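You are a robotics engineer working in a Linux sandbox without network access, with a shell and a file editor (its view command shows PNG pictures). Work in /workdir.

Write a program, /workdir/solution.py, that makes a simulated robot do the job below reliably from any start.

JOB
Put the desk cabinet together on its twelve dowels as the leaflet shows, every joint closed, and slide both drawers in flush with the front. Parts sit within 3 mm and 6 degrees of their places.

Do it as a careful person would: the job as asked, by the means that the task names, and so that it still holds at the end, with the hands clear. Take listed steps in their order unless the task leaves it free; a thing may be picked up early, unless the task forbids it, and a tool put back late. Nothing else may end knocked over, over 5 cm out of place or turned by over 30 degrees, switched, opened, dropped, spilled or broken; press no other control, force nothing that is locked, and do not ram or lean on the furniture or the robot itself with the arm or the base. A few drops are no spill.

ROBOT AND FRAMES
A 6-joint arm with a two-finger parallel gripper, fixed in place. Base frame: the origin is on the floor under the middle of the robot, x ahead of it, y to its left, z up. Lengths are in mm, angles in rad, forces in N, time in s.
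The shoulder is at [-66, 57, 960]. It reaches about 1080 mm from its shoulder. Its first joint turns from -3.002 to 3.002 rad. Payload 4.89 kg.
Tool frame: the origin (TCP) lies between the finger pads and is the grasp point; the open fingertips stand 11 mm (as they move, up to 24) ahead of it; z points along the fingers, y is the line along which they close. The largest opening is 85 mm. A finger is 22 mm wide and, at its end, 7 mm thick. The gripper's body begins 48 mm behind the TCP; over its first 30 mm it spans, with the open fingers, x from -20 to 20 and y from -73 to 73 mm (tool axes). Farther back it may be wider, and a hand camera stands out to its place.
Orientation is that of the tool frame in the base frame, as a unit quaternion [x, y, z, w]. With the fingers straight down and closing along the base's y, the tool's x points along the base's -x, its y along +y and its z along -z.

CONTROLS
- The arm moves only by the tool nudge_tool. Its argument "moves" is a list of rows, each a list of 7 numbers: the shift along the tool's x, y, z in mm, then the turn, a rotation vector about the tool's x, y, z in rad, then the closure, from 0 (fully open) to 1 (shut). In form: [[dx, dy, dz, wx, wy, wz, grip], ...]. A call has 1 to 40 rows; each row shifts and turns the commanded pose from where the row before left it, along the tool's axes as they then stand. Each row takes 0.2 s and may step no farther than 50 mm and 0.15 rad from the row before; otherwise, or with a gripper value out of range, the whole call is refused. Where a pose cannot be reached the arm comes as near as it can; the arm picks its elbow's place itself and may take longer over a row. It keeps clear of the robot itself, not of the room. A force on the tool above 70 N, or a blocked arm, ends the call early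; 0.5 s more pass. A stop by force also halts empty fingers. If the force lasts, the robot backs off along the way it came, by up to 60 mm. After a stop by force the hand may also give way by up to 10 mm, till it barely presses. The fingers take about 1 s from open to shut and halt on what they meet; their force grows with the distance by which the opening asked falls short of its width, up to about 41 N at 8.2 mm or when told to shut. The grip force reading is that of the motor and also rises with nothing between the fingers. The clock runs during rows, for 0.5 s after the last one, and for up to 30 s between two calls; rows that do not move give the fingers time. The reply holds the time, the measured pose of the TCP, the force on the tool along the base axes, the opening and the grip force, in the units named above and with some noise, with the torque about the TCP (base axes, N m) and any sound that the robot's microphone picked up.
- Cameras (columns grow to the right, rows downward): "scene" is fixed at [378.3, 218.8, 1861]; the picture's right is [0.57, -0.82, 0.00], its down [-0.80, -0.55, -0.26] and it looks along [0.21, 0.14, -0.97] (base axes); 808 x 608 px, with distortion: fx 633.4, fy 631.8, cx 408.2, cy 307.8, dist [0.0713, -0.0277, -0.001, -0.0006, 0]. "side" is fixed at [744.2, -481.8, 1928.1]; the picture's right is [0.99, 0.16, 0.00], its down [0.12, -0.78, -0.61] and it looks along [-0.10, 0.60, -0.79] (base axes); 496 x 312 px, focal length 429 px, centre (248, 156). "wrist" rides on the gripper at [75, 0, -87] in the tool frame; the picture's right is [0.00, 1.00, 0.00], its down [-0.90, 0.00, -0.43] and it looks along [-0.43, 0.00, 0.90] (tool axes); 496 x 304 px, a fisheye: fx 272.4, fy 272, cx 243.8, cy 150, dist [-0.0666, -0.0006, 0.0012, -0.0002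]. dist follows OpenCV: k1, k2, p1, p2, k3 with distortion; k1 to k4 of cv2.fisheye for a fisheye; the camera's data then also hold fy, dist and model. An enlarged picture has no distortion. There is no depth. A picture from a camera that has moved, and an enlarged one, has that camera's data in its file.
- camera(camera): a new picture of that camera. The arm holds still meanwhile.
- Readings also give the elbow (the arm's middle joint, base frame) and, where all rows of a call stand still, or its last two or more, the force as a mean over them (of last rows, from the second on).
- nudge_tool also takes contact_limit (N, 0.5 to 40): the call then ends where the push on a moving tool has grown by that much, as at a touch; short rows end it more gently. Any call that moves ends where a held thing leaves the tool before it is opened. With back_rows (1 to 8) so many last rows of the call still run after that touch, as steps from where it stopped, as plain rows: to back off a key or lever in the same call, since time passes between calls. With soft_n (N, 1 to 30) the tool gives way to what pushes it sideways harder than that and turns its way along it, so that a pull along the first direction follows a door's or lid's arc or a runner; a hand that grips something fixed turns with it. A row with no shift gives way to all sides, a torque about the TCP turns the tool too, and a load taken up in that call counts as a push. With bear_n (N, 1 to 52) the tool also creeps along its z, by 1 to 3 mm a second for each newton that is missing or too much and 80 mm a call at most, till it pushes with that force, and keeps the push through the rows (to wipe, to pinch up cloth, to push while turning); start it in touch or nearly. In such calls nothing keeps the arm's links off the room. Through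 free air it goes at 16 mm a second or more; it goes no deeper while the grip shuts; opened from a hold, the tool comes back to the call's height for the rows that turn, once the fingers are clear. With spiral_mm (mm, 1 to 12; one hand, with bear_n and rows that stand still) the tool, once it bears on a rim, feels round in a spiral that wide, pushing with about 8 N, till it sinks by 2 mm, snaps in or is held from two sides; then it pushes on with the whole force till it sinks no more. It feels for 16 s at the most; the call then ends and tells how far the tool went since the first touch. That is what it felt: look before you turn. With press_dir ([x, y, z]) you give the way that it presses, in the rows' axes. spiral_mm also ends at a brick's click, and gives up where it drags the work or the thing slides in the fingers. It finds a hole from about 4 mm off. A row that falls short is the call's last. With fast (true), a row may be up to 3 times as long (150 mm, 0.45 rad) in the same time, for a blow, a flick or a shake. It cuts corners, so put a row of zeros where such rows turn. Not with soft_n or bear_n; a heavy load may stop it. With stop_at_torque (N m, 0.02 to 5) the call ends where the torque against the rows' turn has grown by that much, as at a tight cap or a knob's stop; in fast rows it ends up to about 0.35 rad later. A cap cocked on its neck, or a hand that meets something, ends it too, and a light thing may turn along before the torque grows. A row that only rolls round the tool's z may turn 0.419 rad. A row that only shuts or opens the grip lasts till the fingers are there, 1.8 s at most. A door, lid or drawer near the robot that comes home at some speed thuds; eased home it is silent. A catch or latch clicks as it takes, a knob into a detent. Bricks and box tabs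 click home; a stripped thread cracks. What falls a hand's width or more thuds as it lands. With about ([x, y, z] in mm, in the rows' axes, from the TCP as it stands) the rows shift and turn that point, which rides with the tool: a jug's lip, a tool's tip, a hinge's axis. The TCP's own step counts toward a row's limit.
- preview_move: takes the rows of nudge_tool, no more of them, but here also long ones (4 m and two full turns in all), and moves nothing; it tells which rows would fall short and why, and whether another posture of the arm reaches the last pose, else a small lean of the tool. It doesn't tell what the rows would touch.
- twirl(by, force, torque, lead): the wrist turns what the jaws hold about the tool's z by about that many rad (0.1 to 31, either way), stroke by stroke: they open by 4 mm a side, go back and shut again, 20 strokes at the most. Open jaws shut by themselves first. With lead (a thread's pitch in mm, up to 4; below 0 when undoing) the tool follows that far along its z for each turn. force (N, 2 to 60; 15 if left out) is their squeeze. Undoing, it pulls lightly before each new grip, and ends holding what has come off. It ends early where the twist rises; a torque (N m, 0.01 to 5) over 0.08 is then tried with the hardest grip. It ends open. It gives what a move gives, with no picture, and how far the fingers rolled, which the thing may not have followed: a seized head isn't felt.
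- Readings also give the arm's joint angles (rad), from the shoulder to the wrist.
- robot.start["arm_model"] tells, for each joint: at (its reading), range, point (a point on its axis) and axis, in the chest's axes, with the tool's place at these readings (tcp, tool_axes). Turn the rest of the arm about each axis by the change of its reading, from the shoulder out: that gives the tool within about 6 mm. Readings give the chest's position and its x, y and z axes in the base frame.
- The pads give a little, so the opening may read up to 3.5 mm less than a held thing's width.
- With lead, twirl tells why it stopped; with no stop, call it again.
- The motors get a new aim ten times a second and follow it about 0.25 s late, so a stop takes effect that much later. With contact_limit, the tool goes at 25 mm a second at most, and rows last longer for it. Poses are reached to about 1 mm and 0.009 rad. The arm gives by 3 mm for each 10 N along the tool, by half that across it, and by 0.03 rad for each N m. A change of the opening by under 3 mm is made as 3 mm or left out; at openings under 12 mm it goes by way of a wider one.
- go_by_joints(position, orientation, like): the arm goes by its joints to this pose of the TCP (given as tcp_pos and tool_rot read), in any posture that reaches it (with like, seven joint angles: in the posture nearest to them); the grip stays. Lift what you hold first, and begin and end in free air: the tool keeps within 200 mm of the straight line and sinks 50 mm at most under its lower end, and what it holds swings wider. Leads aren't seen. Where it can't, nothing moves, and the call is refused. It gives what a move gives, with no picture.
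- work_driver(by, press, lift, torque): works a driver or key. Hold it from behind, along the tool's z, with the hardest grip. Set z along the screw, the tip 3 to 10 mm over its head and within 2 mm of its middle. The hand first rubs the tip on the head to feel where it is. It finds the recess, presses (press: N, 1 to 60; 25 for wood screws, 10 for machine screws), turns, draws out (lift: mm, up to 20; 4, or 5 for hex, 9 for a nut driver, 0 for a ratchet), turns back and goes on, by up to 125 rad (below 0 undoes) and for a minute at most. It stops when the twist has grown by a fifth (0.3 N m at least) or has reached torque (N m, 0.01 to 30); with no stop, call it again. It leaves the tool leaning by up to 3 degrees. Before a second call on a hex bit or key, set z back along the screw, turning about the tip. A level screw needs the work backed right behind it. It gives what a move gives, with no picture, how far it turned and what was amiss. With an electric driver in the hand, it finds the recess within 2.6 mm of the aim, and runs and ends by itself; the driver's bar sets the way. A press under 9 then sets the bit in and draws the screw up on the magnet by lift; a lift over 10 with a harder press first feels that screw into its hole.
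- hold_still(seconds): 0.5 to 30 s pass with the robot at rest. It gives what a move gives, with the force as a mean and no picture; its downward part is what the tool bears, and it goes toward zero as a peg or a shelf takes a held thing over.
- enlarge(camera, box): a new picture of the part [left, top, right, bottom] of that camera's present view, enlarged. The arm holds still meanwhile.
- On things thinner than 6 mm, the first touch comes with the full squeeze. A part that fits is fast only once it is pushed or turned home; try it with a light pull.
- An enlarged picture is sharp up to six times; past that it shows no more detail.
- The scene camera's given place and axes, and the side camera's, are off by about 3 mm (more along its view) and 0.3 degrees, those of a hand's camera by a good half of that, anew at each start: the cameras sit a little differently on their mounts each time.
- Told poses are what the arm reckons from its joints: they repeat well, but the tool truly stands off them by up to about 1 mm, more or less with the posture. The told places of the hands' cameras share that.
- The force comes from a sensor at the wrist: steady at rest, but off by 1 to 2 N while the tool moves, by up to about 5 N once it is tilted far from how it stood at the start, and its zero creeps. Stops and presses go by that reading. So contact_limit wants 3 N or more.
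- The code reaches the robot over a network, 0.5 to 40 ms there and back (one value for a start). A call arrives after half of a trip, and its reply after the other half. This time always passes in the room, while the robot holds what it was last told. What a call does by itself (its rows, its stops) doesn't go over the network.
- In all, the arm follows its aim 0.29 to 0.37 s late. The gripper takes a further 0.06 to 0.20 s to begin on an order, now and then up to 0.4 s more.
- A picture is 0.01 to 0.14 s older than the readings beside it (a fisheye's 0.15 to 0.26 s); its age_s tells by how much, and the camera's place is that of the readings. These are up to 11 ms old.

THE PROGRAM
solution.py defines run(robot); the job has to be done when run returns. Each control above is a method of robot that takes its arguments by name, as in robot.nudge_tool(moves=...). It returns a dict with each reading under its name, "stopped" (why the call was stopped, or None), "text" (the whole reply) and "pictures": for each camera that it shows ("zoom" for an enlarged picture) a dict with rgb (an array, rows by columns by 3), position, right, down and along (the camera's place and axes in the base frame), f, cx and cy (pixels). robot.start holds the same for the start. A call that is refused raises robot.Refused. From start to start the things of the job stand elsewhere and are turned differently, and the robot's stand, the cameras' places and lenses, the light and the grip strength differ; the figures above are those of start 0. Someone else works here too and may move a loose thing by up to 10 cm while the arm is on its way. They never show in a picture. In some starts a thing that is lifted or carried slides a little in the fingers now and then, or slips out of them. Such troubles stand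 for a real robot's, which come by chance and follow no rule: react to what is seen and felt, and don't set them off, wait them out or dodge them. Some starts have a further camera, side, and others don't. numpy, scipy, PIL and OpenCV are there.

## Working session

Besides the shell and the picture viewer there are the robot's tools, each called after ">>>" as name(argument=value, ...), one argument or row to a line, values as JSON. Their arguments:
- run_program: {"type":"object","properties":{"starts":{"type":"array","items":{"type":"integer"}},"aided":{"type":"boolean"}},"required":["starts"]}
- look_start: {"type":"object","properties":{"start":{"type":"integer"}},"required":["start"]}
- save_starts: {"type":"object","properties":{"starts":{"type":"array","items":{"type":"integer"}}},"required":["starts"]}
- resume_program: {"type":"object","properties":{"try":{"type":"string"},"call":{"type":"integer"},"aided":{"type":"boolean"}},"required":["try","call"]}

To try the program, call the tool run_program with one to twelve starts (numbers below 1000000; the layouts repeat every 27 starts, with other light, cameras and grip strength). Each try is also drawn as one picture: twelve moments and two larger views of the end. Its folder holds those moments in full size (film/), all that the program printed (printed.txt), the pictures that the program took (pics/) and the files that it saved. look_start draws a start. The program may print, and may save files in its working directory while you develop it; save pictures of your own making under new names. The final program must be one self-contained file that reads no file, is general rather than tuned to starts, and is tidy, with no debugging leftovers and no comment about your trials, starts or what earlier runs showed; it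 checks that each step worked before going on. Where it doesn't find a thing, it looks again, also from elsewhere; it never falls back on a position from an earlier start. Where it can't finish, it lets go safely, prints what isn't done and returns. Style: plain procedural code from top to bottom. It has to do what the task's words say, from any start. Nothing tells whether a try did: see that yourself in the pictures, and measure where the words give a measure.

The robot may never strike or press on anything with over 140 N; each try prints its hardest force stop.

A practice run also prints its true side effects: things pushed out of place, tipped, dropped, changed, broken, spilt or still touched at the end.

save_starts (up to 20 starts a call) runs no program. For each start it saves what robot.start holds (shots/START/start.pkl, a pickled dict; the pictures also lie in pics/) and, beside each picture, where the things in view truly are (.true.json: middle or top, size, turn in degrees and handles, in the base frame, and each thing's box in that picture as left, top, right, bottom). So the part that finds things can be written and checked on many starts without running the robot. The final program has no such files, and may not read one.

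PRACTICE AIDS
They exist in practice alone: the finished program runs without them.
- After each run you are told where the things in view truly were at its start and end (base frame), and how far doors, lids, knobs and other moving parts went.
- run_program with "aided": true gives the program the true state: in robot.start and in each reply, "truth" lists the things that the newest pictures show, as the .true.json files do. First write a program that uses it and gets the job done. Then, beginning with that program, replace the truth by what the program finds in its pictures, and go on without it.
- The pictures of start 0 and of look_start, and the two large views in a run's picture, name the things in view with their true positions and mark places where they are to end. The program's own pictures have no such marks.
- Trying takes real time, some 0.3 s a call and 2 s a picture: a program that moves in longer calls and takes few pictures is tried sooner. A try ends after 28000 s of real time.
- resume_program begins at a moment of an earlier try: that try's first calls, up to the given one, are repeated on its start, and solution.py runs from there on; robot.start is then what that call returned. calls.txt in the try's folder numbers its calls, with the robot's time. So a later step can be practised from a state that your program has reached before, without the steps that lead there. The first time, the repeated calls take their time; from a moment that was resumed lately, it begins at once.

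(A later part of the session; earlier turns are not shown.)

```bash
cd /workdir && cat dev/d_world.py
```

```text
# ---------------------------------------------------------------- the things on the desk
# A thing is a dict with its name, shape and pose T. One that sits in another (its host) or in the hand has its pose there as seat.
# A thing that is lost has no pose, only a trail: the places where it was last, or over which it was carried.
# If the hand itself left it somewhere, it also has the pose that was meant for it.

ROUGH = [5, 5, 2, 0.002, 0.002, 0.1]       # slacks for a fit: on the desk at an unknown height,
FLAT = [5, 5, 0.4, 0.002, 0.002, 0.1]      # on the measured desk,
PLAY = [1, 1, 0.3, 0.004, 0.004, 0.02]     # in a seat,
FREE = [5, 5, 5, 0.1, 0.1, 0.1]            # and lying anyhow
PATCH = 190.0                              # half the side of a patch of the desk that is searched in one picture


def add_thing(name, shape, host=None, seat=None):
    S["things"].append(dict(name=name, shape=shape, T=None, trail=None, meant=None, host=host, seat=seat))


def named(name):
    return next(thing for thing in S["things"] if thing["name"] == name)


def guests(host):
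    return [thing for thing in S["things"] if thing["host"] == host["name"]]


def held():
    return next((thing for thing in S["things"] if thing["host"] == "hand"), None)


def lost():
    return [thing for thing in S["things"] if not thing["host"] and thing["T"] is None]


def pose_of(thing):
    if thing["host"] == "hand":
        return S["tool"] @ thing["seat"]
    if not thing["host"]:
        return thing["T"]
    T = pose_of(named(thing["host"]))
    return None if T is None else T @ thing["seat"]


def known(thing):
    if pose_of(thing) is None:
        raise Trouble("the %s was not found" % thing["name"])
    return pose_of(thing)


def lose(thing, why, meant=None):
    """Forgets where the thing is, so that the next survey searches for it. Gives the trouble to raise."""
    here = pose_of(thing)[:3, 3]
    before = thing["T"][:3, 3] if thing is held() else here
    trail = np.linspace(here, before, 1 + round(np.linalg.norm((here - before)[:2]) / PATCH))
    thing.update(trail=trail * [1, 1, 0] + [0, 0, S["desk"]], meant=meant, host=None, T=None)
    return Trouble("the %s %s" % (thing["name"], why))


def whole(host, but=()):
    """The shape of a thing together with what sits in it."""
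    inside = [guest for guest in guests(host) if not any(guest is other for other in but)]
    seats = [guest["seat"][:3, 3] for guest in inside]
    even = all(any(np.linalg.norm(p * [-1, -1, 1] - q) < 3 for q in seats) for p in seats)
    return dict(joined([(host["shape"], np.eye(4))] + [(guest["shape"], guest["seat"]) for guest in inside]),
                period=host["shape"]["period"] if even else 2 * math.pi)


def bodies(but=(), grow=0.0):
    """The bodies of all things whose place is known, but for the given ones and what sits in them."""
    left_out = [thing["name"] for thing in but if thing]
    return [body for thing in S["things"] if thing["name"] not in left_out and thing["host"] not in left_out and pose_of(thing) is not None
            for body in solids(thing["shape"], pose_of(thing), grow)]


def in_the_way(thing):
    """The bodies that may hide the thing."""
    return bodies([thing, held()]) + (solids(whole(held()), pose_of(held()), 2) if held() else [])


def desk_body():
    return [(shift(z=S["desk"]), np.array([330.0, -800, -50]), np.array([1500.0, 1300, 0]))]


def extent(thing, margin=0.0):
    return corners(solids(whole(thing), pose_of(thing), margin))


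def middle_of(shape, T):
    box = corners(solids(shape, np.eye(4)))
    return at(T, (box.min(0) + box.max(0)) / 2)


def points_on(shape, T, pitch):
    return np.concatenate([at(place, surface([(lo, hi)], pitch)) for place, lo, hi in solids(shape, T)])


def rests_of(shape):
    return [step(rest) for rest in shape.get("rests", [STANDING])]


def rest_of(thing):
    """The number of the rest that comes nearest to how the thing lies."""
    return int(np.argmin([tilt_of(known(thing) @ inv(rest)) for rest in rests_of(thing["shape"])]))


# ---------------------------------------------------------------- getting about

def travel(goal, rest=3):
    """Goes to the goal over the top of everything on the desk, and clear of the leaflet."""
    load = held()
    points = np.concatenate([skin(85)[::7]] + ([points_on(whole(load), load["seat"], 25)] if load else []))
    tops = [corners([body])[:, 2].max() for body in bodies([load, named("leaflet")])]
    tops += [S["desk"] + 75] + [S["desk"] + 135 for _ in lost()]
    between = [tool_at(q) for q in np.linspace(posture(S["aim"]), posture(goal), 7)]
    height = max(tops) + 18 + max([T[2, 3] - at(T, points)[:, 2].min() for T in between] + [fingertip(0)])
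    others = bodies([load])
    for extra, radius in ((0, 850), (15, 790), (40, 720), (130, 720)):
        up, across, down = route(S["aim"], goal, height + extra, radius)
        if all(gap(at(T, points), others) > 12 and gap(arm_balls(T), others, 62.0) > 0 for T in across[::2]):
            break
    if S["adrift"]:
        move([S["aim"]] + up + across, rest=1)
        anchor(S["aim"])
        up = across = []
    move(up + across + down, rest=rest)
    if np.linalg.norm((S["tool"] - goal)[:3, 3]) > 8:
        raise Trouble("the arm did not get to where it was sent")


def park():
    """Swings the arm out of the scene camera's sight of the desk."""
    eye = S["overview"]["T"][:3, 3]
    spots = np.array([[x, y, S["desk"]] for x in range(350, 1200, 60) for y in range(-250, 950, 60) if x + 0.9 * y > 680], float)
    rays = unit(spots - eye)
    now = posture(S["aim"])
    options = []
    for swing in (-1.3, -1.0, 1.3, 1.6):
        T = tool_at(np.array([swing, 400, 290, 0, 0, now[5] if held() else 0]))
        clearance = np.linalg.norm(np.cross((arm_balls(T) - eye)[:, None], rays[None]), axis=2).min()
        options.append((min(clearance, 130) - 10 * abs(swing - now[0]), T))
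    travel(max(options, key=lambda option: option[0])[1])


def view_of(point, yaw, far):
    """Goes to where the wrist camera sees the point from that far, looking towards yaw or nearly so."""
    others = bodies([held()]) + desk_body()
    load = points_on(whole(held()), held()["seat"], 15) if held() else np.zeros((1, 3))
    for more, turn, lean in itertools.product((0, 60, 130), (0, 0.35, -0.35, 0.8, -0.8), (0.25, 0)):
        T = viewpoint(point, yaw + turn, lean, far + more)
        if reachable(T) and min(hand_gap(T, S["opening"], others), gap(at(T, load), others)) > 15:
            return travel(T)
    raise Trouble("the hand finds no room to look")


# ---------------------------------------------------------------- finding things

LEANS = [(0, 0, 0)] + [(a * x, a * y, 0) for a in (0.25, 0.5, 0.75) for x, y in ((1, 0), (-1, 0), (0, 1), (0, -1))]


def search_desk(thing, chart):
    """The pose of a thing that stands anywhere on the desk between the other things, or None."""
    shape, others = whole(thing), bodies([thing])
    found = candidates(chart, shape, chart["desk"] & ~covered(chart, bodies([thing], 6)), 3)
    best = max((fit([chart["view"]], shape, T, ROUGH, (6, 6, 0, 0, 0, 0.08), others) for _, T in found), key=trust)
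    T = best[0]
    if shape["period"] > math.pi:
        view = scene_view(corners(solids(shape, T, 15)))
        T = max((fit([view], shape, T @ pose(yaw=yaw), ROUGH, (6, 6, 0, 0, 0, 0.05), others) for yaw in (0, math.pi)), key=trust)[0]
    dbg("  found", thing["name"], T[:3, 3], round(math.degrees(yaw_of(T))), round(best[1], 2), round(trust(best), 2)) #dbg
    return pose(np.r_[T[:2, 3], S["desk"]], yaw_of(T)) if trust(best) > 0.55 else None


def pass_over_known(view):
    """Marks the edges in a picture that the hand and the known things account for, so that a search passes them over."""
    fresh = np.ones(view["img"].shape[:2], np.float32)
    blanks = view["hand"] + (solids(whole(held()), pose_of(held()), 2) if held() else [])
    for thing in S["things"]:
        if thing["host"] or thing["T"] is None:
            continue
        if thing["shape"] is LEAFLET:
            blanks = blanks + solids(LEAFLET, thing["T"], 4)
        for m in fit_along(pose(thing["T"][:3, 3]), [view], whole(thing), thing["T"], ROUGH, None, bodies([thing]))[2]:
            halves = m["normal"][:, ::-1] * [1, -1] * 2.2 * m["scale"]
            ends = np.round(np.stack([m["uv"] - halves, m["uv"] + halves], 1)).astype(np.int32)
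            cv2.polylines(fresh, list(ends), False, 0, int(2 + 1.2 * m["scale"]))
    for box in (corners([body]) for body in blanks):
        if at(inv(view["T"]), box)[:, 2].min() > 5:
            cv2.fillConvexPoly(fresh, cv2.convexHull(np.round(project(view, box)).astype(np.int32)), 0)
    return dict(view, fresh=fresh)


def sight_axes(view, point):
    """A frame at the point whose z runs to the camera."""
    z = unit(view["T"][:3, 3] - point)
    x = unit(np.cross(Y, z))
    return pose(point, R=np.stack([x, np.cross(z, x), z], 1))


def on_top(shape, T, view, others):
    """The pose moved along the line of sight until it is neither in the other things nor mostly behind them."""
    eye, points = view["T"][:3, 3], points_on(shape, T, 8)
    way = unit(eye - middle_of(shape, T))
    for far in range(0, 130, 4):
        if gap(points + far * way, others) > -4 and hidden(eye, points + far * way, others).mean() < 0.6:
            return pose(far * way) @ T
    return T


def guesses(thing, view, spot):
    """How a lost thing may lie round the spot, going by one picture. Each guess has its evidence and its line of sight."""
    shape, others = whole(thing), bodies([thing])
    chart = chart_of(view, S["desk"], spot - PATCH, spot + PATCH, 1.5, view["T"][:3, 3] - spot)
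    free = read_off(S["chart"], S["chart"]["desk"], np.stack([chart["x"], chart["y"]], -1))
    rough = []
    for rest, lean in itertools.product(rests_of(thing["shape"]), LEANS if "rests" in thing["shape"] else LEANS[:1]):
        lie = step([0, 0, 0, *lean]) @ rest
        lie = raised(lie, corners(solids(shape, rest))[:, 2].min() - corners(solids(shape, lie))[:, 2].min())
        found = candidates(chart, dict(joined([(shape, lie)]), period=shape["period"]), free, 1 if any(lean) else 3)
        rough += [(merit * (1 if any(lean) else 1.2), T @ lie) for merit, T in found if merit > 0]
    rough = [T for _, T in sorted(rough, key=lambda pair: -pair[0])[:12]]
    rough += [T @ pose(yaw=math.pi) for T in rough[:2] if shape["period"] > math.pi]
    fits = []
    for T in rough:
        for start in (T, on_top(shape, T, view, others)):
            fits.append(fit_along(sight_axes(view, middle_of(shape, start)), [view], shape, start, FREE, (3, 3, 0, 0, 0, 0.05), others))
    fits = sorted((result for result in fits if trust(result) > 0.4), key=evidence, reverse=True) #dbg
    for r in fits[:3]: dbg("    guess", thing["name"], middle_of(shape, r[0]), r[0][2, :3] * 100, round(r[1], 2), round(trust(r), 2), round(evidence(r))) #dbg
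    dbg_fit("guess " + thing["name"], view, [(shape, r[0]) for r in fits[:1]], others) #dbg
    return [dict(T=result[0], evidence=evidence(result), axes=sight_axes(view, middle_of(shape, result[0]))) for result in fits if trust(result) > 0.4]


def settled(shape, T):
    """The pose put exactly on the desk, if it is nearly one of the shape's rests there."""
    if shape is DOWEL:
        x = unit(np.cross(UP, T[:3, 2]) + [1e-6, 0, 0])
        T = pose(T[:3, 3], R=np.stack([x, np.cross(T[:3, 2], x), T[:3, 2]], 1))
    for rest in rests_of(shape):
        middle = middle_of(shape, T)
        level = pose(np.r_[middle[:2], S["desk"]], yaw_of(T @ inv(rest)))
        level = level @ pose(-middle_of(shape, rest) * [1, 1, 0]) @ rest
        box = corners(solids(shape, np.eye(4)))
        if np.abs(at(level, box) - at(T, box)).max() < 2.2:
            return level
    return T


def inspect(thing, guessed):
    """Looks from two sides at the place of these guesses. Gives how far the best fit can be trusted, and its pose."""
    shape, others = whole(thing), in_the_way(thing)
    spot = guessed[0]["axes"][:3, 3]
    views = []
    for turn in (0.9, -0.9):
        thing["T"] = guessed[0]["T"]
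        try:
            view_of(spot, bearing(spot) + turn, 250)
        finally:
            thing["T"] = None
        views.append(pass_over_known(wrist_view(corners(solids(shape, guessed[0]["T"], 28)))))
    fits = []
    for guess in guessed[:8]:
        result = [guess["T"]]
        for span in ((4, 4, 22, 0, 0, 0), (1.5, 1.5, 3, 0.12, 0.12, 0.04), None):
            result = fit_along(pose(middle_of(shape, result[0]), R=guess["axes"][:3, :3]), views, shape, result[0], FREE, span, others)
        fits.append(result)
    best = max(fits, key=evidence)
    dbg("    inspected", thing["name"], middle_of(shape, best[0]), best[0][2, :3] * 100, round(best[1], 2), round(trust(best), 2), [round(evidence(r)) for r in fits]) #dbg
    for view in views: dbg_fit("inspect " + thing["name"], view, [(shape, best[0])], others) #dbg
    return trust(best), settled(thing["shape"], best[0])


def hunt(thing):
    """Searches for a lost thing where it was left, then patch by patch, first along its trail, with both cameras."""
    if thing["meant"] is not None:
        middle = middle_of(thing["shape"], thing["meant"])
        sure, T = inspect(thing, [dict(T=about(middle, 0.6 * np.array(lean)) @ thing["meant"], axes=pose(middle)) for lean in LEANS[:5]])
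        if sure > 0.48:
            return T
    desk = np.array([(x, y, S["desk"]) for x in range(350, 1200, 240) for y in range(-450, 1000, 240)], float)
    desk = desk[read_off(S["chart"], ndimage.binary_dilation(S["chart"]["desk"], iterations=20), desk)]
    best = (0.55 if S["troubles"] < 3 else 0.45, None)
    for spots, close in itertools.product([desk] if thing["trail"] is None else [thing["trail"], desk], (False, True)):
        guessed = []
        if not close:
            park()
        for spot in spots:
            patch = spot + np.array([(x, y, 0) for x in (-150, 150) for y in (-150, 150)])
            if close:
                view_of(spot, bearing(spot), 360)
            guessed += guesses(thing, pass_over_known(wrist_view(patch) if close else scene_view(patch)), spot)
        guessed.sort(key=lambda guess: -guess["evidence"])
        for _ in range(min(len(guessed), 4, 1 + len(spots))):
            near = [np.linalg.norm((guess["axes"] - guessed[0]["axes"])[:3, 3]) < 45 for guess in guessed]
            if guessed:
                best = max(best, inspect(thing, list(itertools.compress(guessed, near))), key=lambda found: found[0])
            if best[0] > 0.7:
                return best[1]
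            guessed = [guess for guess, tried in zip(guessed, near) if not tried]
    return best[1]


def still_there(thing, view):
    result = fit_along(pose(thing["T"][:3, 3]), [view], whole(thing), thing["T"], ROUGH, (4, 4, 0, 0, 0, 0.03), bodies([thing]))
    dbg("  check", thing["name"], result[0][:3, 3] - thing["T"][:3, 3], round(result[1], 2)) #dbg
    return result[1] > 0.6 or not result[2]


def survey():
    """Checks in a scene picture where the things on the desk are, and searches for those that are not there."""
    park()
    S["overview"] = view = scene_view()
    S["chart"] = desk_map(view, S["desk"])
    for thing in S["things"]:
        if not thing["host"] and thing["T"] is not None:
            if not still_there(thing, view) and not still_there(thing, scene_view(extent(thing, 25))):
                lose(thing, "has moved")
    for thing in lost():
        if thing["trail"] is None:
            thing["T"] = search_desk(thing, S["chart"])
    for thing in lost():
        thing["T"] = hunt(thing)


def calibrate():
    """Looks at the base from several sides and solves for the wrist camera's true mount and the desk's height."""
    base = named("base")
    rough = T = known(base)
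    sights = []
    for yaw, lean, far in [(0, 0.5, 270), (1.3, 0.3, 300), (2.4, 0, 270), (0.6, 0, 300), (-1.3, 0.3, 300), (-2.6, 0, 270)]:
        travel(viewpoint(at(T, (0, 0, BASE_TOP)), bearing(T[:3, 3]) + yaw, lean, far))
        view = wrist_view(corners(solids(BASE, T, 14)))
        seen, score, matches = fit([view], BASE, T, [5, 5, 5, 0.02, 0.02, 0.1], (14, 14, 6, 0, 0, 0.03), bodies([base]))
        dbg("cal", seen[:3, 3], turn_of(seen) * 1000, round(score, 2)) #dbg
        if score < 0.65 or np.linalg.norm(seen[:2, 3] - T[:2, 3]) > (12 if sights else 20):
            base.update(T=None, trail=None)
            raise Trouble("the base is not where it was seen")
        sights += matches
        T = pose(seen[:3, 3], yaw_of(seen))

    def misfit(x):
        place = T @ step([x[0], x[1], x[2], 0, 0, x[3]])
        errors = [x[4:] / np.repeat([0.7, 0.0012], 3)]
        for m in sights:
            view = dict(m["view"], T=m["view"]["T"] @ step(x[4:]))
            errors.append(np.sqrt(m["vote"]) * dot(project(view, at(place, m["P"])) - m["uv"], m["normal"]))
        return np.concatenate(errors)

    x = optimize.least_squares(misfit, np.zeros(10), x_scale="jac").x
    if np.sqrt(np.mean(misfit(x) ** 2)) > 1.2:
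        base.update(T=None, trail=None)
        raise Trouble("the pictures of the base do not agree")
    base["T"] = T @ step([x[0], x[1], x[2], 0, 0, x[3]])
    S.update(mount=step(x[4:]), desk=base["T"][2, 3], scene_error=pose(base["T"][:3, 3] - rough[:3, 3]))
    for thing in S["things"]:
        if thing["T"] is not None and thing is not base:
            thing["T"] = S["scene_error"] @ thing["T"]
    dbg("calibrated", base["T"][:3, 3], math.degrees(yaw_of(base["T"])), x[4:7], x[7:] * 1000, "rms", np.sqrt(np.mean(misfit(x) ** 2))) #dbg


def look(thing):
    """Corrects, by a wrist picture from here, the pose of a thing on the desk. Gives the picture."""
    view = wrist_view(extent(thing, 14))
    shifty = [guest for guest in guests(thing) if thing["shape"] is BASE and (guest["shape"] is PANEL or guest["shape"] is DRAWER)]
    shape = whole(thing, shifty)
    others = in_the_way(thing) + [body for guest in shifty for body in solids(guest["shape"], pose_of(guest), 1)]
    score = -1.0
    for span, gain in ((None, 0), ((4, 4, 0, 0, 0, 0.03), 0.03), ((24, 24, 0, 0, 0, 0.2), 0.08)):
        if score + 2.5 * gain < 1:
            tried = fit_along(pose(np.r_[thing["T"][:2, 3], S["desk"]]), [view], shape, thing["T"], FLAT, span, others)
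            dbg("  look", thing["name"], tried[0][:3, 3] - thing["T"][:3, 3], round(1000 * yaw_of(tried[0] @ inv(thing["T"]))), round(tried[1], 2)) #dbg
            if tried[1] > score + gain:
                T, score, _ = tried
    dbg_fit(thing["name"], view, [(shape, T)], others) #dbg
    if score < 0.58:
        raise lose(thing, "is not where it was seen")
    thing["T"] = pose(np.r_[T[:2, 3], thing["T"][2, 3]], yaw_of(T @ inv(thing["T"]))) @ pose(R=thing["T"][:3, :3])
    return view


def look_in_seat(thing, view, slack=PLAY, span=(2, 2, 0, 0, 0, 0.03)):
    """Corrects the pose of a thing in its host by a picture. Tells whether the picture shows it there."""
    T, score, _ = fit([view], thing["shape"], pose_of(thing), slack, span, in_the_way(thing))
    dbg("  seat", thing["name"], (inv(pose_of(thing)) @ T)[:3, 3], 1000 * turn_of(inv(pose_of(thing)) @ T), round(score, 2)) #dbg
    if score > 0.5:
        change = inv(named(thing["host"])["T"]) @ T @ inv(thing["seat"])
        for part in [thing] + [other for other in guests(named(thing["host"])) if other.get("stands on") == thing["name"]]:
            part["seat"] = change @ part["seat"]
    return score > 0.5


def look_in_hand():
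    """Corrects how the held thing sits in the fingers; it may have slid along the pads or turned between them.

    Tells whether a panel has done so, which is seen edge-on, so that the correction is in doubt."""
    thing = held()
    view = wrist_view(extent(thing, 10))
    T, closing = view["tool"] @ thing["seat"], view["tool"][:3, 1]
    level = unit(np.cross(UP, closing))
    pads = pose(at(view["tool"], (0, 0, 12)), R=np.stack([level, closing, np.cross(level, closing)], 1))
    edge_on = thing["shape"] is PANEL and thing["grip"]["width"] < 10
    shape, across = (HELD_DOWEL, 0) if thing["shape"] is DOWEL else (HELD_PANEL, 0) if edge_on else (whole(thing), 1)
    sag = 0.02 if thing["shape"] is DRAWER else 0.004
    score = -1.0
    for slide, swing, gain in ((0, 0, 0), (26, 0.02, 0.05), (9, 0.25, 0.06), (26, 0.6, 0.15)):
        if score + 2.5 * gain < 1:
            slack = [0.1 + 2 * across, 0.3, 2, sag, 0.05, 0.004] if slide else [0.1 + 0.3 * across, 0.3, 0.4, sag, 0.01, 0.004]
            tried = fit_along(pads, [view], shape, T, slack, ((4 + 20 * swing) * across, 0, slide, 0, swing, 0) if slide else None, bodies([thing]))
            dbg("  in hand", thing["name"], (inv(pads) @ tried[0] @ inv(T) @ pads)[:3, 3], 1000 * turn_of(inv(pads) @ tried[0] @ inv(T) @ pads), round(tried[1], 2)) #dbg
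            if tried[1] > score + 1.6 * gain:
                seen, score, _ = tried
    dbg_fit("held " + thing["name"], view, [(shape, seen)], bodies([thing])) #dbg
    if score > 0.45:
        thing["seat"] = inv(view["tool"]) @ seen
    return edge_on and (score <= 0.45 or np.abs(corners(solids(PANEL, seen)) - corners(solids(PANEL, T))).max() > 2.5)
```

```bash
cd /workdir && cat dev/e_task.py
```

```text
# ---------------------------------------------------------------- choosing a grip
# A grip has the tool's pose in the thing's frame as the fingers close (take) and from then on (hold).

STANDOFF = 55.0
LEAST_ROOM = 2.5
LIFT = shift(z=25)


def tools_round(point, axis, width, pinch):
    """The tool poses that close along the axis with the fingertips, or for a pinch the pads' lowest corner, at the point."""
    down = np.array([0, -1.0, 0] if pinch else [0, 0, -1.0])
    for y in (np.array(axis, float), -np.array(axis, float)):
        for angle in (np.arange(-6, 7) if pinch else np.arange(36)) * math.pi / 18:
            z = math.cos(angle) * down + math.sin(angle) * np.cross(y, down)
            x = np.cross(y, z)
            yield pose(point - z * fingertip(width) - 11 * pinch * np.sign(round(x @ down, 6)) * x, R=np.stack([x, y, z], 1))


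def grips_of(shape, nudged=False):
    key = (id(shape), nudged)
    if key not in S["grips"]:
        S["grips"][key] = found = []
        flips = [about(middle_of(shape, np.eye(4)), math.pi * np.array(axis)) for axis in shape.get("flips", [])]
        for pinch in (False, True)[:2 - nudged]:
            for point, axis, width, cost in shape.get("pinches" if pinch else "holds", []):
                if nudged:
                    changes = [(about(point, turn), 4 * np.linalg.norm(turn)) for turn in shape.get("nudges", [])]
                else:
                    changes = [(np.eye(4), 0)] + [(flip, 0.3) for flip in flips]
                found += [dict(hold=hold, take=change @ hold, width=width, open=82 if nudged else min(width + 17, 84),
                               nudged=nudged, pinch=pinch, cost=cost + extra)
                          for hold in tools_round(point, axis, width, pinch) for change, extra in changes]
    return S["grips"][key]


def strain(tools):
    """How awkward these tool poses are: a lean costs most, a camera on the side away from the robot a little."""
    lean = np.arccos(np.clip(-tools[..., 2, 2], -1, 1))
    cost = 3 * lean ** 2 + 0.15 * (1 + dot(tools[..., :3, 0], outward(tools[..., :3, 3])))
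    return np.where((lean < 1.1) & reachable(tools, 4), cost, np.inf)


def room(shape, T, grip, way, taking, others):
    """How much room the hand has to take a thing from T or to leave it there; way moves it from there into free air."""
    tool = T @ grip["take" if taking else "hold"]
    path = [tool, tool @ shift(z=-STANDOFF / 2), tool @ shift(z=-STANDOFF)]
    if not reachable(np.array([tool, path[-1], way @ tool]), 4).all():
        return -1.0
    own = solids(shape, T)
    tests = [(tool, grip["width"] + 8, [] if taking and grip["nudged"] else own)]
    tests += [(P, grip["open"], own) for P in path] + [(way @ tool, grip["width"], [])]
    brush = LEAST_ROOM + 0.5 if grip["pinch"] and abs(T[2, 1]) > 0.9 else 0.0    # a pinch may brush what the thing lies on
    least = 1e3
    for P, opening, itself in tests:
        least = min(least, hand_gap(raised(P, brush), opening, others))
        if least >= LEAST_ROOM:
            least = min(least, 2 * hand_gap(P, opening, itself))
        if least < LEAST_ROOM:
            break
    return least


def round_about(thing):
    return bodies([thing]) + desk_body()


def take_costs(thing, grips):
    """What it costs to take the thing with each grip. After trouble, chance mixes them, so that another grip gets its turn."""
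    mix = np.random.default_rng(S["troubles"]).random(len(grips)) * min(1.0, 0.4 * max(0, S["troubles"] - 1))
    lying = "pinches" in thing["shape"] and abs(known(thing)[2, 1]) > 0.85 and thing is not held()
    costs = np.array([np.inf if lying and not grip["pinch"] else grip["cost"] for grip in grips])
    return costs + strain(known(thing) @ np.array([grip["take"] for grip in grips])) + mix


def plan(thing, goals, way, grips=None):
    """The best grip with which the thing can be taken from where it is to one of the goals, or None."""
    grips = grips or grips_of(thing["shape"])
    shape, T, others = whole(thing), known(thing), round_about(thing)
    costs = take_costs(thing, grips)
    grips, costs = list(itertools.compress(grips, costs < np.inf)), costs[costs < np.inf]
    if not grips:
        return None
    costs = costs[:, None] + 1.5 * strain(np.array(goals)[None] @ np.array([grip["hold"] for grip in grips])[:, None])
    best, lowest, rooms, left = None, np.inf, {}, 400
    for i, j in zip(*np.unravel_index(np.argsort(costs, axis=None), costs.shape)):
        if costs[i, j] >= lowest or left < 0:
            break
        if i not in rooms:
            rooms[i] = 7.0 if thing is held() else room(shape, T, grips[i], LIFT, True, others)
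        if rooms[i] >= LEAST_ROOM:
            least = min(rooms[i], room(shape, goals[j], grips[i], way, False, others))
            left -= 30 if best else 1
            if least >= LEAST_ROOM and costs[i, j] + 0.12 * max(0, 7 - least) < lowest:
                best, lowest = dict(grips[i], room=least), costs[i, j] + 0.12 * max(0, 7 - least)
    return best


def grips_for(thing, rest, nudged):
    """The best few grips that have room where the thing is, and with which it can be turned to this rest."""
    if thing is held():
        return [dict(thing["grip"], hold=inv(thing["seat"]), take=inv(thing["seat"]))]
    grips = [grip for grip in grips_of(thing["shape"], nudged) if (rest @ grip["hold"])[2, 2] < -0.46]
    if not grips:
        return []
    costs = take_costs(thing, grips) + np.array([3 * math.acos(-min(1.0, max(-1.0, (rest @ grip["hold"])[2, 2]))) ** 2 for grip in grips])
    shape, others = whole(thing), round_about(thing)
    fitting = (grips[k] for k in np.argsort(costs) if costs[k] < np.inf and room(shape, known(thing), grips[k], LIFT, True, others) >= LEAST_ROOM)
    return list(itertools.islice(fitting, 20))


# ---------------------------------------------------------------- choosing a place to set a thing down

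def clearance_map(taken):
    """For each place of the desk's chart: how far it lies, seen from above, from the bodies and from the desk's edge."""
    chart = S["chart"]
    free = ~covered(chart, taken) & ndimage.binary_erosion(chart["desk"], iterations=6)
    return cv2.distanceTransform(free.astype(np.uint8), cv2.DIST_L2, 5) * chart["cell"]


def drawer_lane(bays=BAY_X):
    """The room in front of the cabinet that a drawer needs on its way in."""
    return dict(boxes=[((x - 48, -222, BASE_TOP + 2), (x + 48, FRONT_Y, 100)) for x in bays])


def free_spots(thing, rest):
    """Poses on the desk in which the thing, resting in this way, has room round it, the nearest first."""
    now = known(thing)
    clearance = clearance_map(bodies([thing]) + solids(drawer_lane(), known(named("base"))))
    box = corners(solids(whole(thing), rest))
    footprint = surface([(box.min(0) * [1, 1, 0], box.max(0) * [1, 1, 0] + UP)], 20)[::2]
    places = np.array([(x, y, S["desk"]) for x in range(200, 1000, 20) for y in range(-500, 900, 20)])
    places = places[(distance(places) > 480) & (distance(places) < 880)]
    spots = []
    for turn in np.arange(-5, 7) * math.pi / 6:
        yaw = yaw_of(now @ inv(rest)) + turn
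        least = read_off(S["chart"], clearance, places[:, None] + at(pose(yaw=yaw), footprint)).min(1)
        costs = np.linalg.norm(places - now[:3, 3], axis=1) + 30 * abs(turn) + 4 * np.maximum(0, 60 - least)
        spots += [(cost, p, yaw) for cost, p in zip(costs[least > 15], places[least > 15])]
    spots.sort(key=lambda spot: spot[0])
    return [pose(p, yaw) @ rest for _, p, yaw in spots[:10] + spots[10:1200:17]]


def stations(thing, rest):
    """Where the thing can be left in this rest, as (host, pose). A panel stands only in the rack."""
    if thing["shape"] is PANEL and abs(rest[2, 1]) < 0.5:
        rack = named("rack")
        slots = [p for p in RACK_SEATS if all(guest is thing or abs(guest["seat"][1, 3] - p[1]) > 10 for guest in guests(rack))]
        return [(rack, known(rack) @ pose(p) @ turn @ rest) for p in slots for turn in HALF_TURNS]
    return [(None, T) for T in free_spots(thing, rest)]


def plan_move(thing, rests, will_do):
    """A grip, a host and a pose for leaving the thing in one of the rests, such that will_do() holds with it there; or None."""
    now = dict(thing)
    for nudged, rest in itertools.product((False, True), rests):
        grips = grips_for(thing, rest, nudged)
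        for host, T in stations(thing, rest) if grips else []:
            grip = plan(thing, [T], LIFT, grips)
            thing.update(host=None, T=T)
            fine = grip and will_do()
            thing.update(now)
            if fine:
                return grip, host, T
    return None


# ---------------------------------------------------------------- taking and leaving things

HALF_TURNS = [np.eye(4), pose(yaw=math.pi)]


def pick(thing, grip, lift=25):
    """Looks at the thing from close by and takes it. Gives False if it lies so differently that the grip will not do."""
    dbg("pick", thing["name"], "lean %.0f" % math.degrees(math.pi - tilt_of(known(thing) @ grip["take"])), "room %.1f" % grip["room"], grip["hold"][:3, 3], "nudged" * grip["nudged"], "pinch" * grip["pinch"]) #dbg
    S["grip"] = grip["open"]
    travel(known(thing) @ grip["take"] @ shift(z=-STANDOFF))
    view = look(named(thing["host"]) if thing["host"] else thing)
    if thing["host"] and not look_in_seat(thing, view, [0.5, 0.5, 0.2, 0.004, 0.004, 0.004] if thing["shape"] is DOWEL else PLAY, None):
        raise lose(thing, "is not in the " + thing["host"])
    tool = pose_of(thing) @ grip["take"]
    if np.linalg.norm((tool @ shift(z=-STANDOFF) - S["aim"])[:3, 3]) > 12:
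        return False
    if room(whole(thing), pose_of(thing), grip, shift(z=lift), True, round_about(thing)) < 1:
        return False
    move([tool @ shift(z=-STANDOFF + 10), tool @ shift(z=-30)], 25)
    if touch(tool, 5, 5) and np.linalg.norm((S["tool"] - tool)[:3, 3]) > 3:
        raise lose(thing, "could not be reached, the fingers met something")
    set_grip(SHUT, 1)
    dbg("  gripped", S["opening"], S["force"]) #dbg
    if not max(0.6 * grip["width"], grip["width"] - 4) < S["opening"] < grip["width"] + (12 if grip["nudged"] else 2.5):
        why = "was not gripped, the fingers closed to %.1f mm" % S["opening"]
        set_grip(grip["open"])
        raise lose(thing, why)
    off = inv(tool) @ S["tool"]
    thing.update(T=pose_of(thing), host="hand", seat=inv(grip["hold"] @ step([off[0, 3], 0, off[2, 3], 0, turn_of(off)[1], 0])), grip=grip)
    thing["stands on"] = None
    if lift:
        move([raised(tool, lift)], 9)
    return True


def tool_for(T):
    """The tool pose that puts the held thing at T."""
    return T @ inv(held()["seat"])


def let_go(host, T):
    """Opens the fingers and backs off; the thing that they held stays at the pose T in that host, or on the desk."""
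    thing = held()
    set_grip(thing["grip"]["open"], 1)
    thing.update(host=host and host["name"], T=T, seat=T)
    move([S["aim"] @ shift(z=-32)], 16)


def best_goal(goals, way):
    """Which of the goals suits the held thing as it sits in the fingers, or None."""
    thing = held()
    grip = dict(thing["grip"], hold=inv(thing["seat"]))
    costs = strain(np.array(goals) @ grip["hold"])
    return next((k for k in np.argsort(costs) if costs[k] < np.inf and room(whole(thing), goals[k], grip, way, False, round_about(thing)) > 0), None)


def set_down(T):
    travel(tool_for(LIFT @ T))
    look_in_hand()
    move([tool_for(raised(T, 14))], 20)
    touch(tool_for(raised(T, -8)), 3.5, 2)
    let_go(None, T)


def lower_in(T, depth, force):
    """Lowers the held thing by that depth into its place at T, feeling for the way in. Gives what it still lacks."""
    tool = tool_for(T)

    def lack():
        return S["tool"][2, 3] - tool[2, 3]

    for tries_left in (2, 1, 0):
        touch(raised(tool, -1.5), 5, 2.5)
        dbg("  lowered", round(lack(), 1), S["tool"][:2, 3] - tool[:2, 3]) #dbg
        if depth - 3 < lack() < depth + 2.5:
            press(min(force, 12), tool[2, 3], 3)
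        if not depth - 3 < lack() < depth + 2.5 or not tries_left:
            break
        move([S["aim"]], rest=3, bear_n=10, spiral_mm=3, press_dir=[float(v) for v in -S["aim"][2, :3]])
        tool = pose(np.r_[S["tool"][:2, 3], tool[2, 3]], R=tool[:3, :3])
        S["aim"] = raised(tool, lack())
    if 1 < lack() < depth - 3:
        press(force, tool[2, 3], 5)
    return lack()


def put_in(host, way_in, turns, depth, force, beside=(), aside=0):
    """Puts the held thing into its host and lets go. Tells whether it went in.

    way_in() gives the thing's poses in the host from free air to its seat; the last leg goes down, by depth into a hole or groove.
    The host and the parts beside the seat are looked at first, from aside if the thing hides them."""
    thing = held()

    def best_path():
        paths = [[known(host) @ seat @ turn for seat in way_in()] for turn in turns]
        k = best_goal([path[-1] for path in paths], paths[0][0] @ inv(paths[0][-1]))
        return None if k is None else paths[k]

    for _ in range(3):
        path = best_path()
        if path is None:
            return False
        hover = tool_for(path[0])
        if aside:
            sides = [raised(hover, 45) @ shift(30, y, 0) for y in (-aside, aside)]
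            hover = tool_at(within_reach(posture(min(sides, key=lambda T: distance(T[:3, 3])))))
        travel(hover)
        if look_in_hand() and host["shape"] is BASE and S["troubles"] < 4 and move_thing(thing):
            raise lose(thing, "slid in the fingers and was put back, to be taken anew", known(thing))
        view = look(host)
        for part in beside:
            look_in_seat(part, view)
        path = best_path()
        if path is None or np.linalg.norm(turn_of(inv(hover) @ tool_for(path[0]))) > 0.3:
            continue
        tools = [tool_for(T) for T in path[:-1]]
        move([pose(np.r_[tools[0][:2, 3], max(hover[2, 3], tools[0][2, 3])], R=tools[0][:3, :3]), tools[0]], 25)
        passed = tools[:1] + list(itertools.takewhile(lambda T: not touch(T, 4 if T is tools[1] else 10, 5), tools[1:]))
        if len(passed) == len(tools):
            lack = lower_in(path[-1], depth, force)
            if lack > 2:
                look_in_hand()
                lack = pose_of(thing)[2, 3] - path[-1][2, 3]
            if lack < min(depth - 4, 12):
                let_go(host, inv(host["T"]) @ raised(path[-1], max(0.0, lack)))
                return True
        dbg("  retreat", len(passed), len(tools)) #dbg
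        for T in passed[::-1]:
            touch(T, 25, 5)
    return False


def straight_down(seat, depth):
    return [raised(seat, depth + 18), seat]


def move_thing(thing, will_do=None):
    """Leaves the thing where will_do() holds, or else in a handier rest or with more room. Tells whether there is a way to."""
    rests = rests_of(thing["shape"])
    rests = rests if thing is held() else rests[:rest_of(thing) + 1]
    found = (will_do and plan_move(thing, rests, will_do)) or plan_move(thing, rests, lambda: True)
    if not found:
        return False
    grip, host, T = found
    dbg("move", thing["name"], "from", pose_of(thing)[:3, 3], "to", T[:3, 3], T[2, :3], host and host["name"]) #dbg
    thing.setdefault("home", pose_of(thing))
    if thing is held() or pick(thing, grip):
        if host is None:
            set_down(T)
        else:
            seat = inv(host["T"]) @ T
            if not put_in(host, lambda: straight_down(seat, RACK_DEPTH), [np.eye(4)], RACK_DEPTH, 8):
                raise Trouble("the %s did not go into the %s" % (thing["name"], host["name"]))
    return True


def clear_round(thing):
    """Moves a neighbour that keeps the hand from the thing. Tells whether there is one."""
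    def within_grasp():
        return any(grips_for(thing, rest, False) for rest in rests_of(thing["shape"]))

    loose = [other for other in S["things"] if other is not thing and not other["host"] and other["T"] is not None and "holds" in other["shape"]]
    for other in sorted(loose, key=lambda other: np.linalg.norm((other["T"] - known(thing))[:2, 3]))[:3]:
        T, other["T"] = other["T"], None
        helps = within_grasp()
        other["T"] = T
        if helps and move_thing(other, within_grasp):
            return True
    return False


def fingers_at(point, yaw, lean):
    """The tool pose that puts the lowest corner of the shut fingers at the point."""
    return pointing_down(point, yaw, lean) @ shift(-11 if lean else 0, 0, -fingertip(0))


def shove_from(thing, way, far):
    """A tool pose from which the shut fingers can shove the thing that far along the way, or None."""
    own, others = solids(whole(thing), known(thing)), bodies([thing])
    box = corners(own)
    middle, low = middle_of(thing["shape"], known(thing)), box[:, 2].min()
    points = []
    for part in (corners([body]) for body in solids(thing["shape"], known(thing))):
        steady = thing["shape"] is DOWEL or part[:, 2].max() - low < 0.7 * np.ptp(box @ way)
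        across = np.cross(way, part - middle)[:, 2]
        if steady and across.min() < 0 < across.max():
            points.append(np.r_[middle[:2], max(part[:, 2].max() - 8, low)] + way * ((part - middle) @ way).min())
    for lean, turn, point in itertools.product((0, 0.3, 0.6, 0.9), (0, 0.5, -0.5, 1, -1, QUARTER), points):
        tools = (fingers_at(point - back * way, bearing(point) + turn, lean) for back in range(10, 40, 4))
        tool = next((T for T in tools if reachable(T, 4) and hand_gap(T, 0, own) > 4), None)
        if tool is not None and hand_gap(pose(14 * way) @ tool, 0, own) < 0:
            path = np.array([raised(tool, 40)] + [pose(k * way) @ raised(tool, 5) for k in np.linspace(0, far + 8, 5)])
            if reachable(path, 4).all() and all(hand_gap(T, 0, others + desk_body()) > LEAST_ROOM for T in path):
                return tool
    return None


def shove(thing):
    """Pushes or hooks a thing that no grip fits to where it is nearer or has more room. Tells whether there is a way to."""
    now, others = known(thing), bodies([thing])
    points = points_on(whole(thing), now, 8)
    clearance = clearance_map(others)

    def drawback(by):
        return max(0, distance(points.mean(0) + by) - 800) + 1.5 * max(0, 70 - read_off(S["chart"], clearance, points + by).min())

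    axes = np.concatenate([now[:3, :3].T] + [known(named("base"))[:3, :2].T] * (thing["shape"] is DOWEL))
    ways = [sign * unit(axis * [1, 1, 0]) for axis in axes if abs(axis[2]) < 0.5 for sign in (-1, 1)]
    strokes = (35,) if thing["shape"] is RACK else (35, 70, 110, 150)
    for way, far in sorted(itertools.product(ways, strokes), key=lambda push: drawback(push[0] * push[1]) + 0.1 * push[1]):
        clear = all(gap(points + k * way + [0, 0, 2], others) > -1 for k in range(10, far + 10, 10))
        tool = shove_from(thing, way, far) if clear and drawback(way * far) < drawback(0) - 8 else None
        if tool is not None:
            dbg("shove", thing["name"], way * far, "lean %.0f" % math.degrees(math.pi - tilt_of(tool))) #dbg
            thing.setdefault("home", now)
            S["grip"] = SHUT
            travel(raised(tool, 40))
            if touch(raised(tool, -2), 4, 3):
                move([raised(S["aim"], 1.5)])
            touch(pose((far + 8) * way) @ S["aim"], 10, 5)
            move([pose(-6 * way) @ S["aim"], pose(-6 * way) @ raised(S["aim"], 40)], 10)
            thing["T"] = pose(far * way) @ now
            lose(thing, "was shoved")
            survey()
            return True
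    return False


def take(thing, goals, way):
    """Picks the thing up with a grip that suits one of the goals. One that lies badly or out of reach is moved first."""
    def will_do():
        return plan(thing, goals, way)

    rack, surveyed = named("rack"), False
    for _ in range(9):
        if thing is held():
            if best_goal(goals, way) is not None:
                return
            grip = None
        else:
            grip = will_do()
        if grip:
            pick(thing, grip)
        elif not surveyed:
            survey()
            surveyed = True
        elif thing["shape"] is PANEL and thing is not held() and distance(known(rack)[:3, 3]) > 850:
            if not (move_thing(rack, lambda: distance(rack["T"][:3, 3]) < 800) or shove(rack)):
                break
        elif not (move_thing(thing, will_do) or thing is not held() and (clear_round(thing) or not thing["host"] and shove(thing))):
            break
    raise Trouble("no way was found to take the %s" % thing["name"])


def push_home(point, above, force):
    """Presses with shut fingers on what stands about that far above the point. Gives how far above the point it ends."""
    options = []
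    for lean in (0, 0.1, 0.2, 0.3, 0.45):
        for yaw in [yaw_of(S["aim"]) + math.pi] * (lean == 0) + [bearing(point) + turn for turn in (0, -0.8, 0.8)]:
            tool = fingers_at(point, yaw, lean)
            if reachable(raised(tool, above + 20), 4):
                options.append(tool)
    tool = next((T for T in options if hand_gap(raised(T, above + 8), 0, bodies()) > 3), None)
    if tool is None:
        raise Trouble("the hand finds no room to press")
    high = raised(tool, above + 12)
    if np.linalg.norm((high - S["aim"])[:3, 3]) < 45 and np.linalg.norm(turn_of(inv(high) @ S["aim"])) < 0.3:
        move([high], 20)
    else:
        travel(high, 0)
    if S["grip"] != SHUT:
        set_grip(SHUT)
    if touch(raised(tool, -4), 4, 2) and S["tool"][2, 3] > tool[2, 3] + 0.6:
        dbg("  touch", round(S["tool"][2, 3] - tool[2, 3], 2)) #dbg
        press(force, tool[2, 3] - 0.2)
    left = S["tool"][2, 3] - tool[2, 3]
    dbg("  pressed", round(left, 2)) #dbg
    move([raised(tool, max(left, 0) + 12)], 15)
    return left
```

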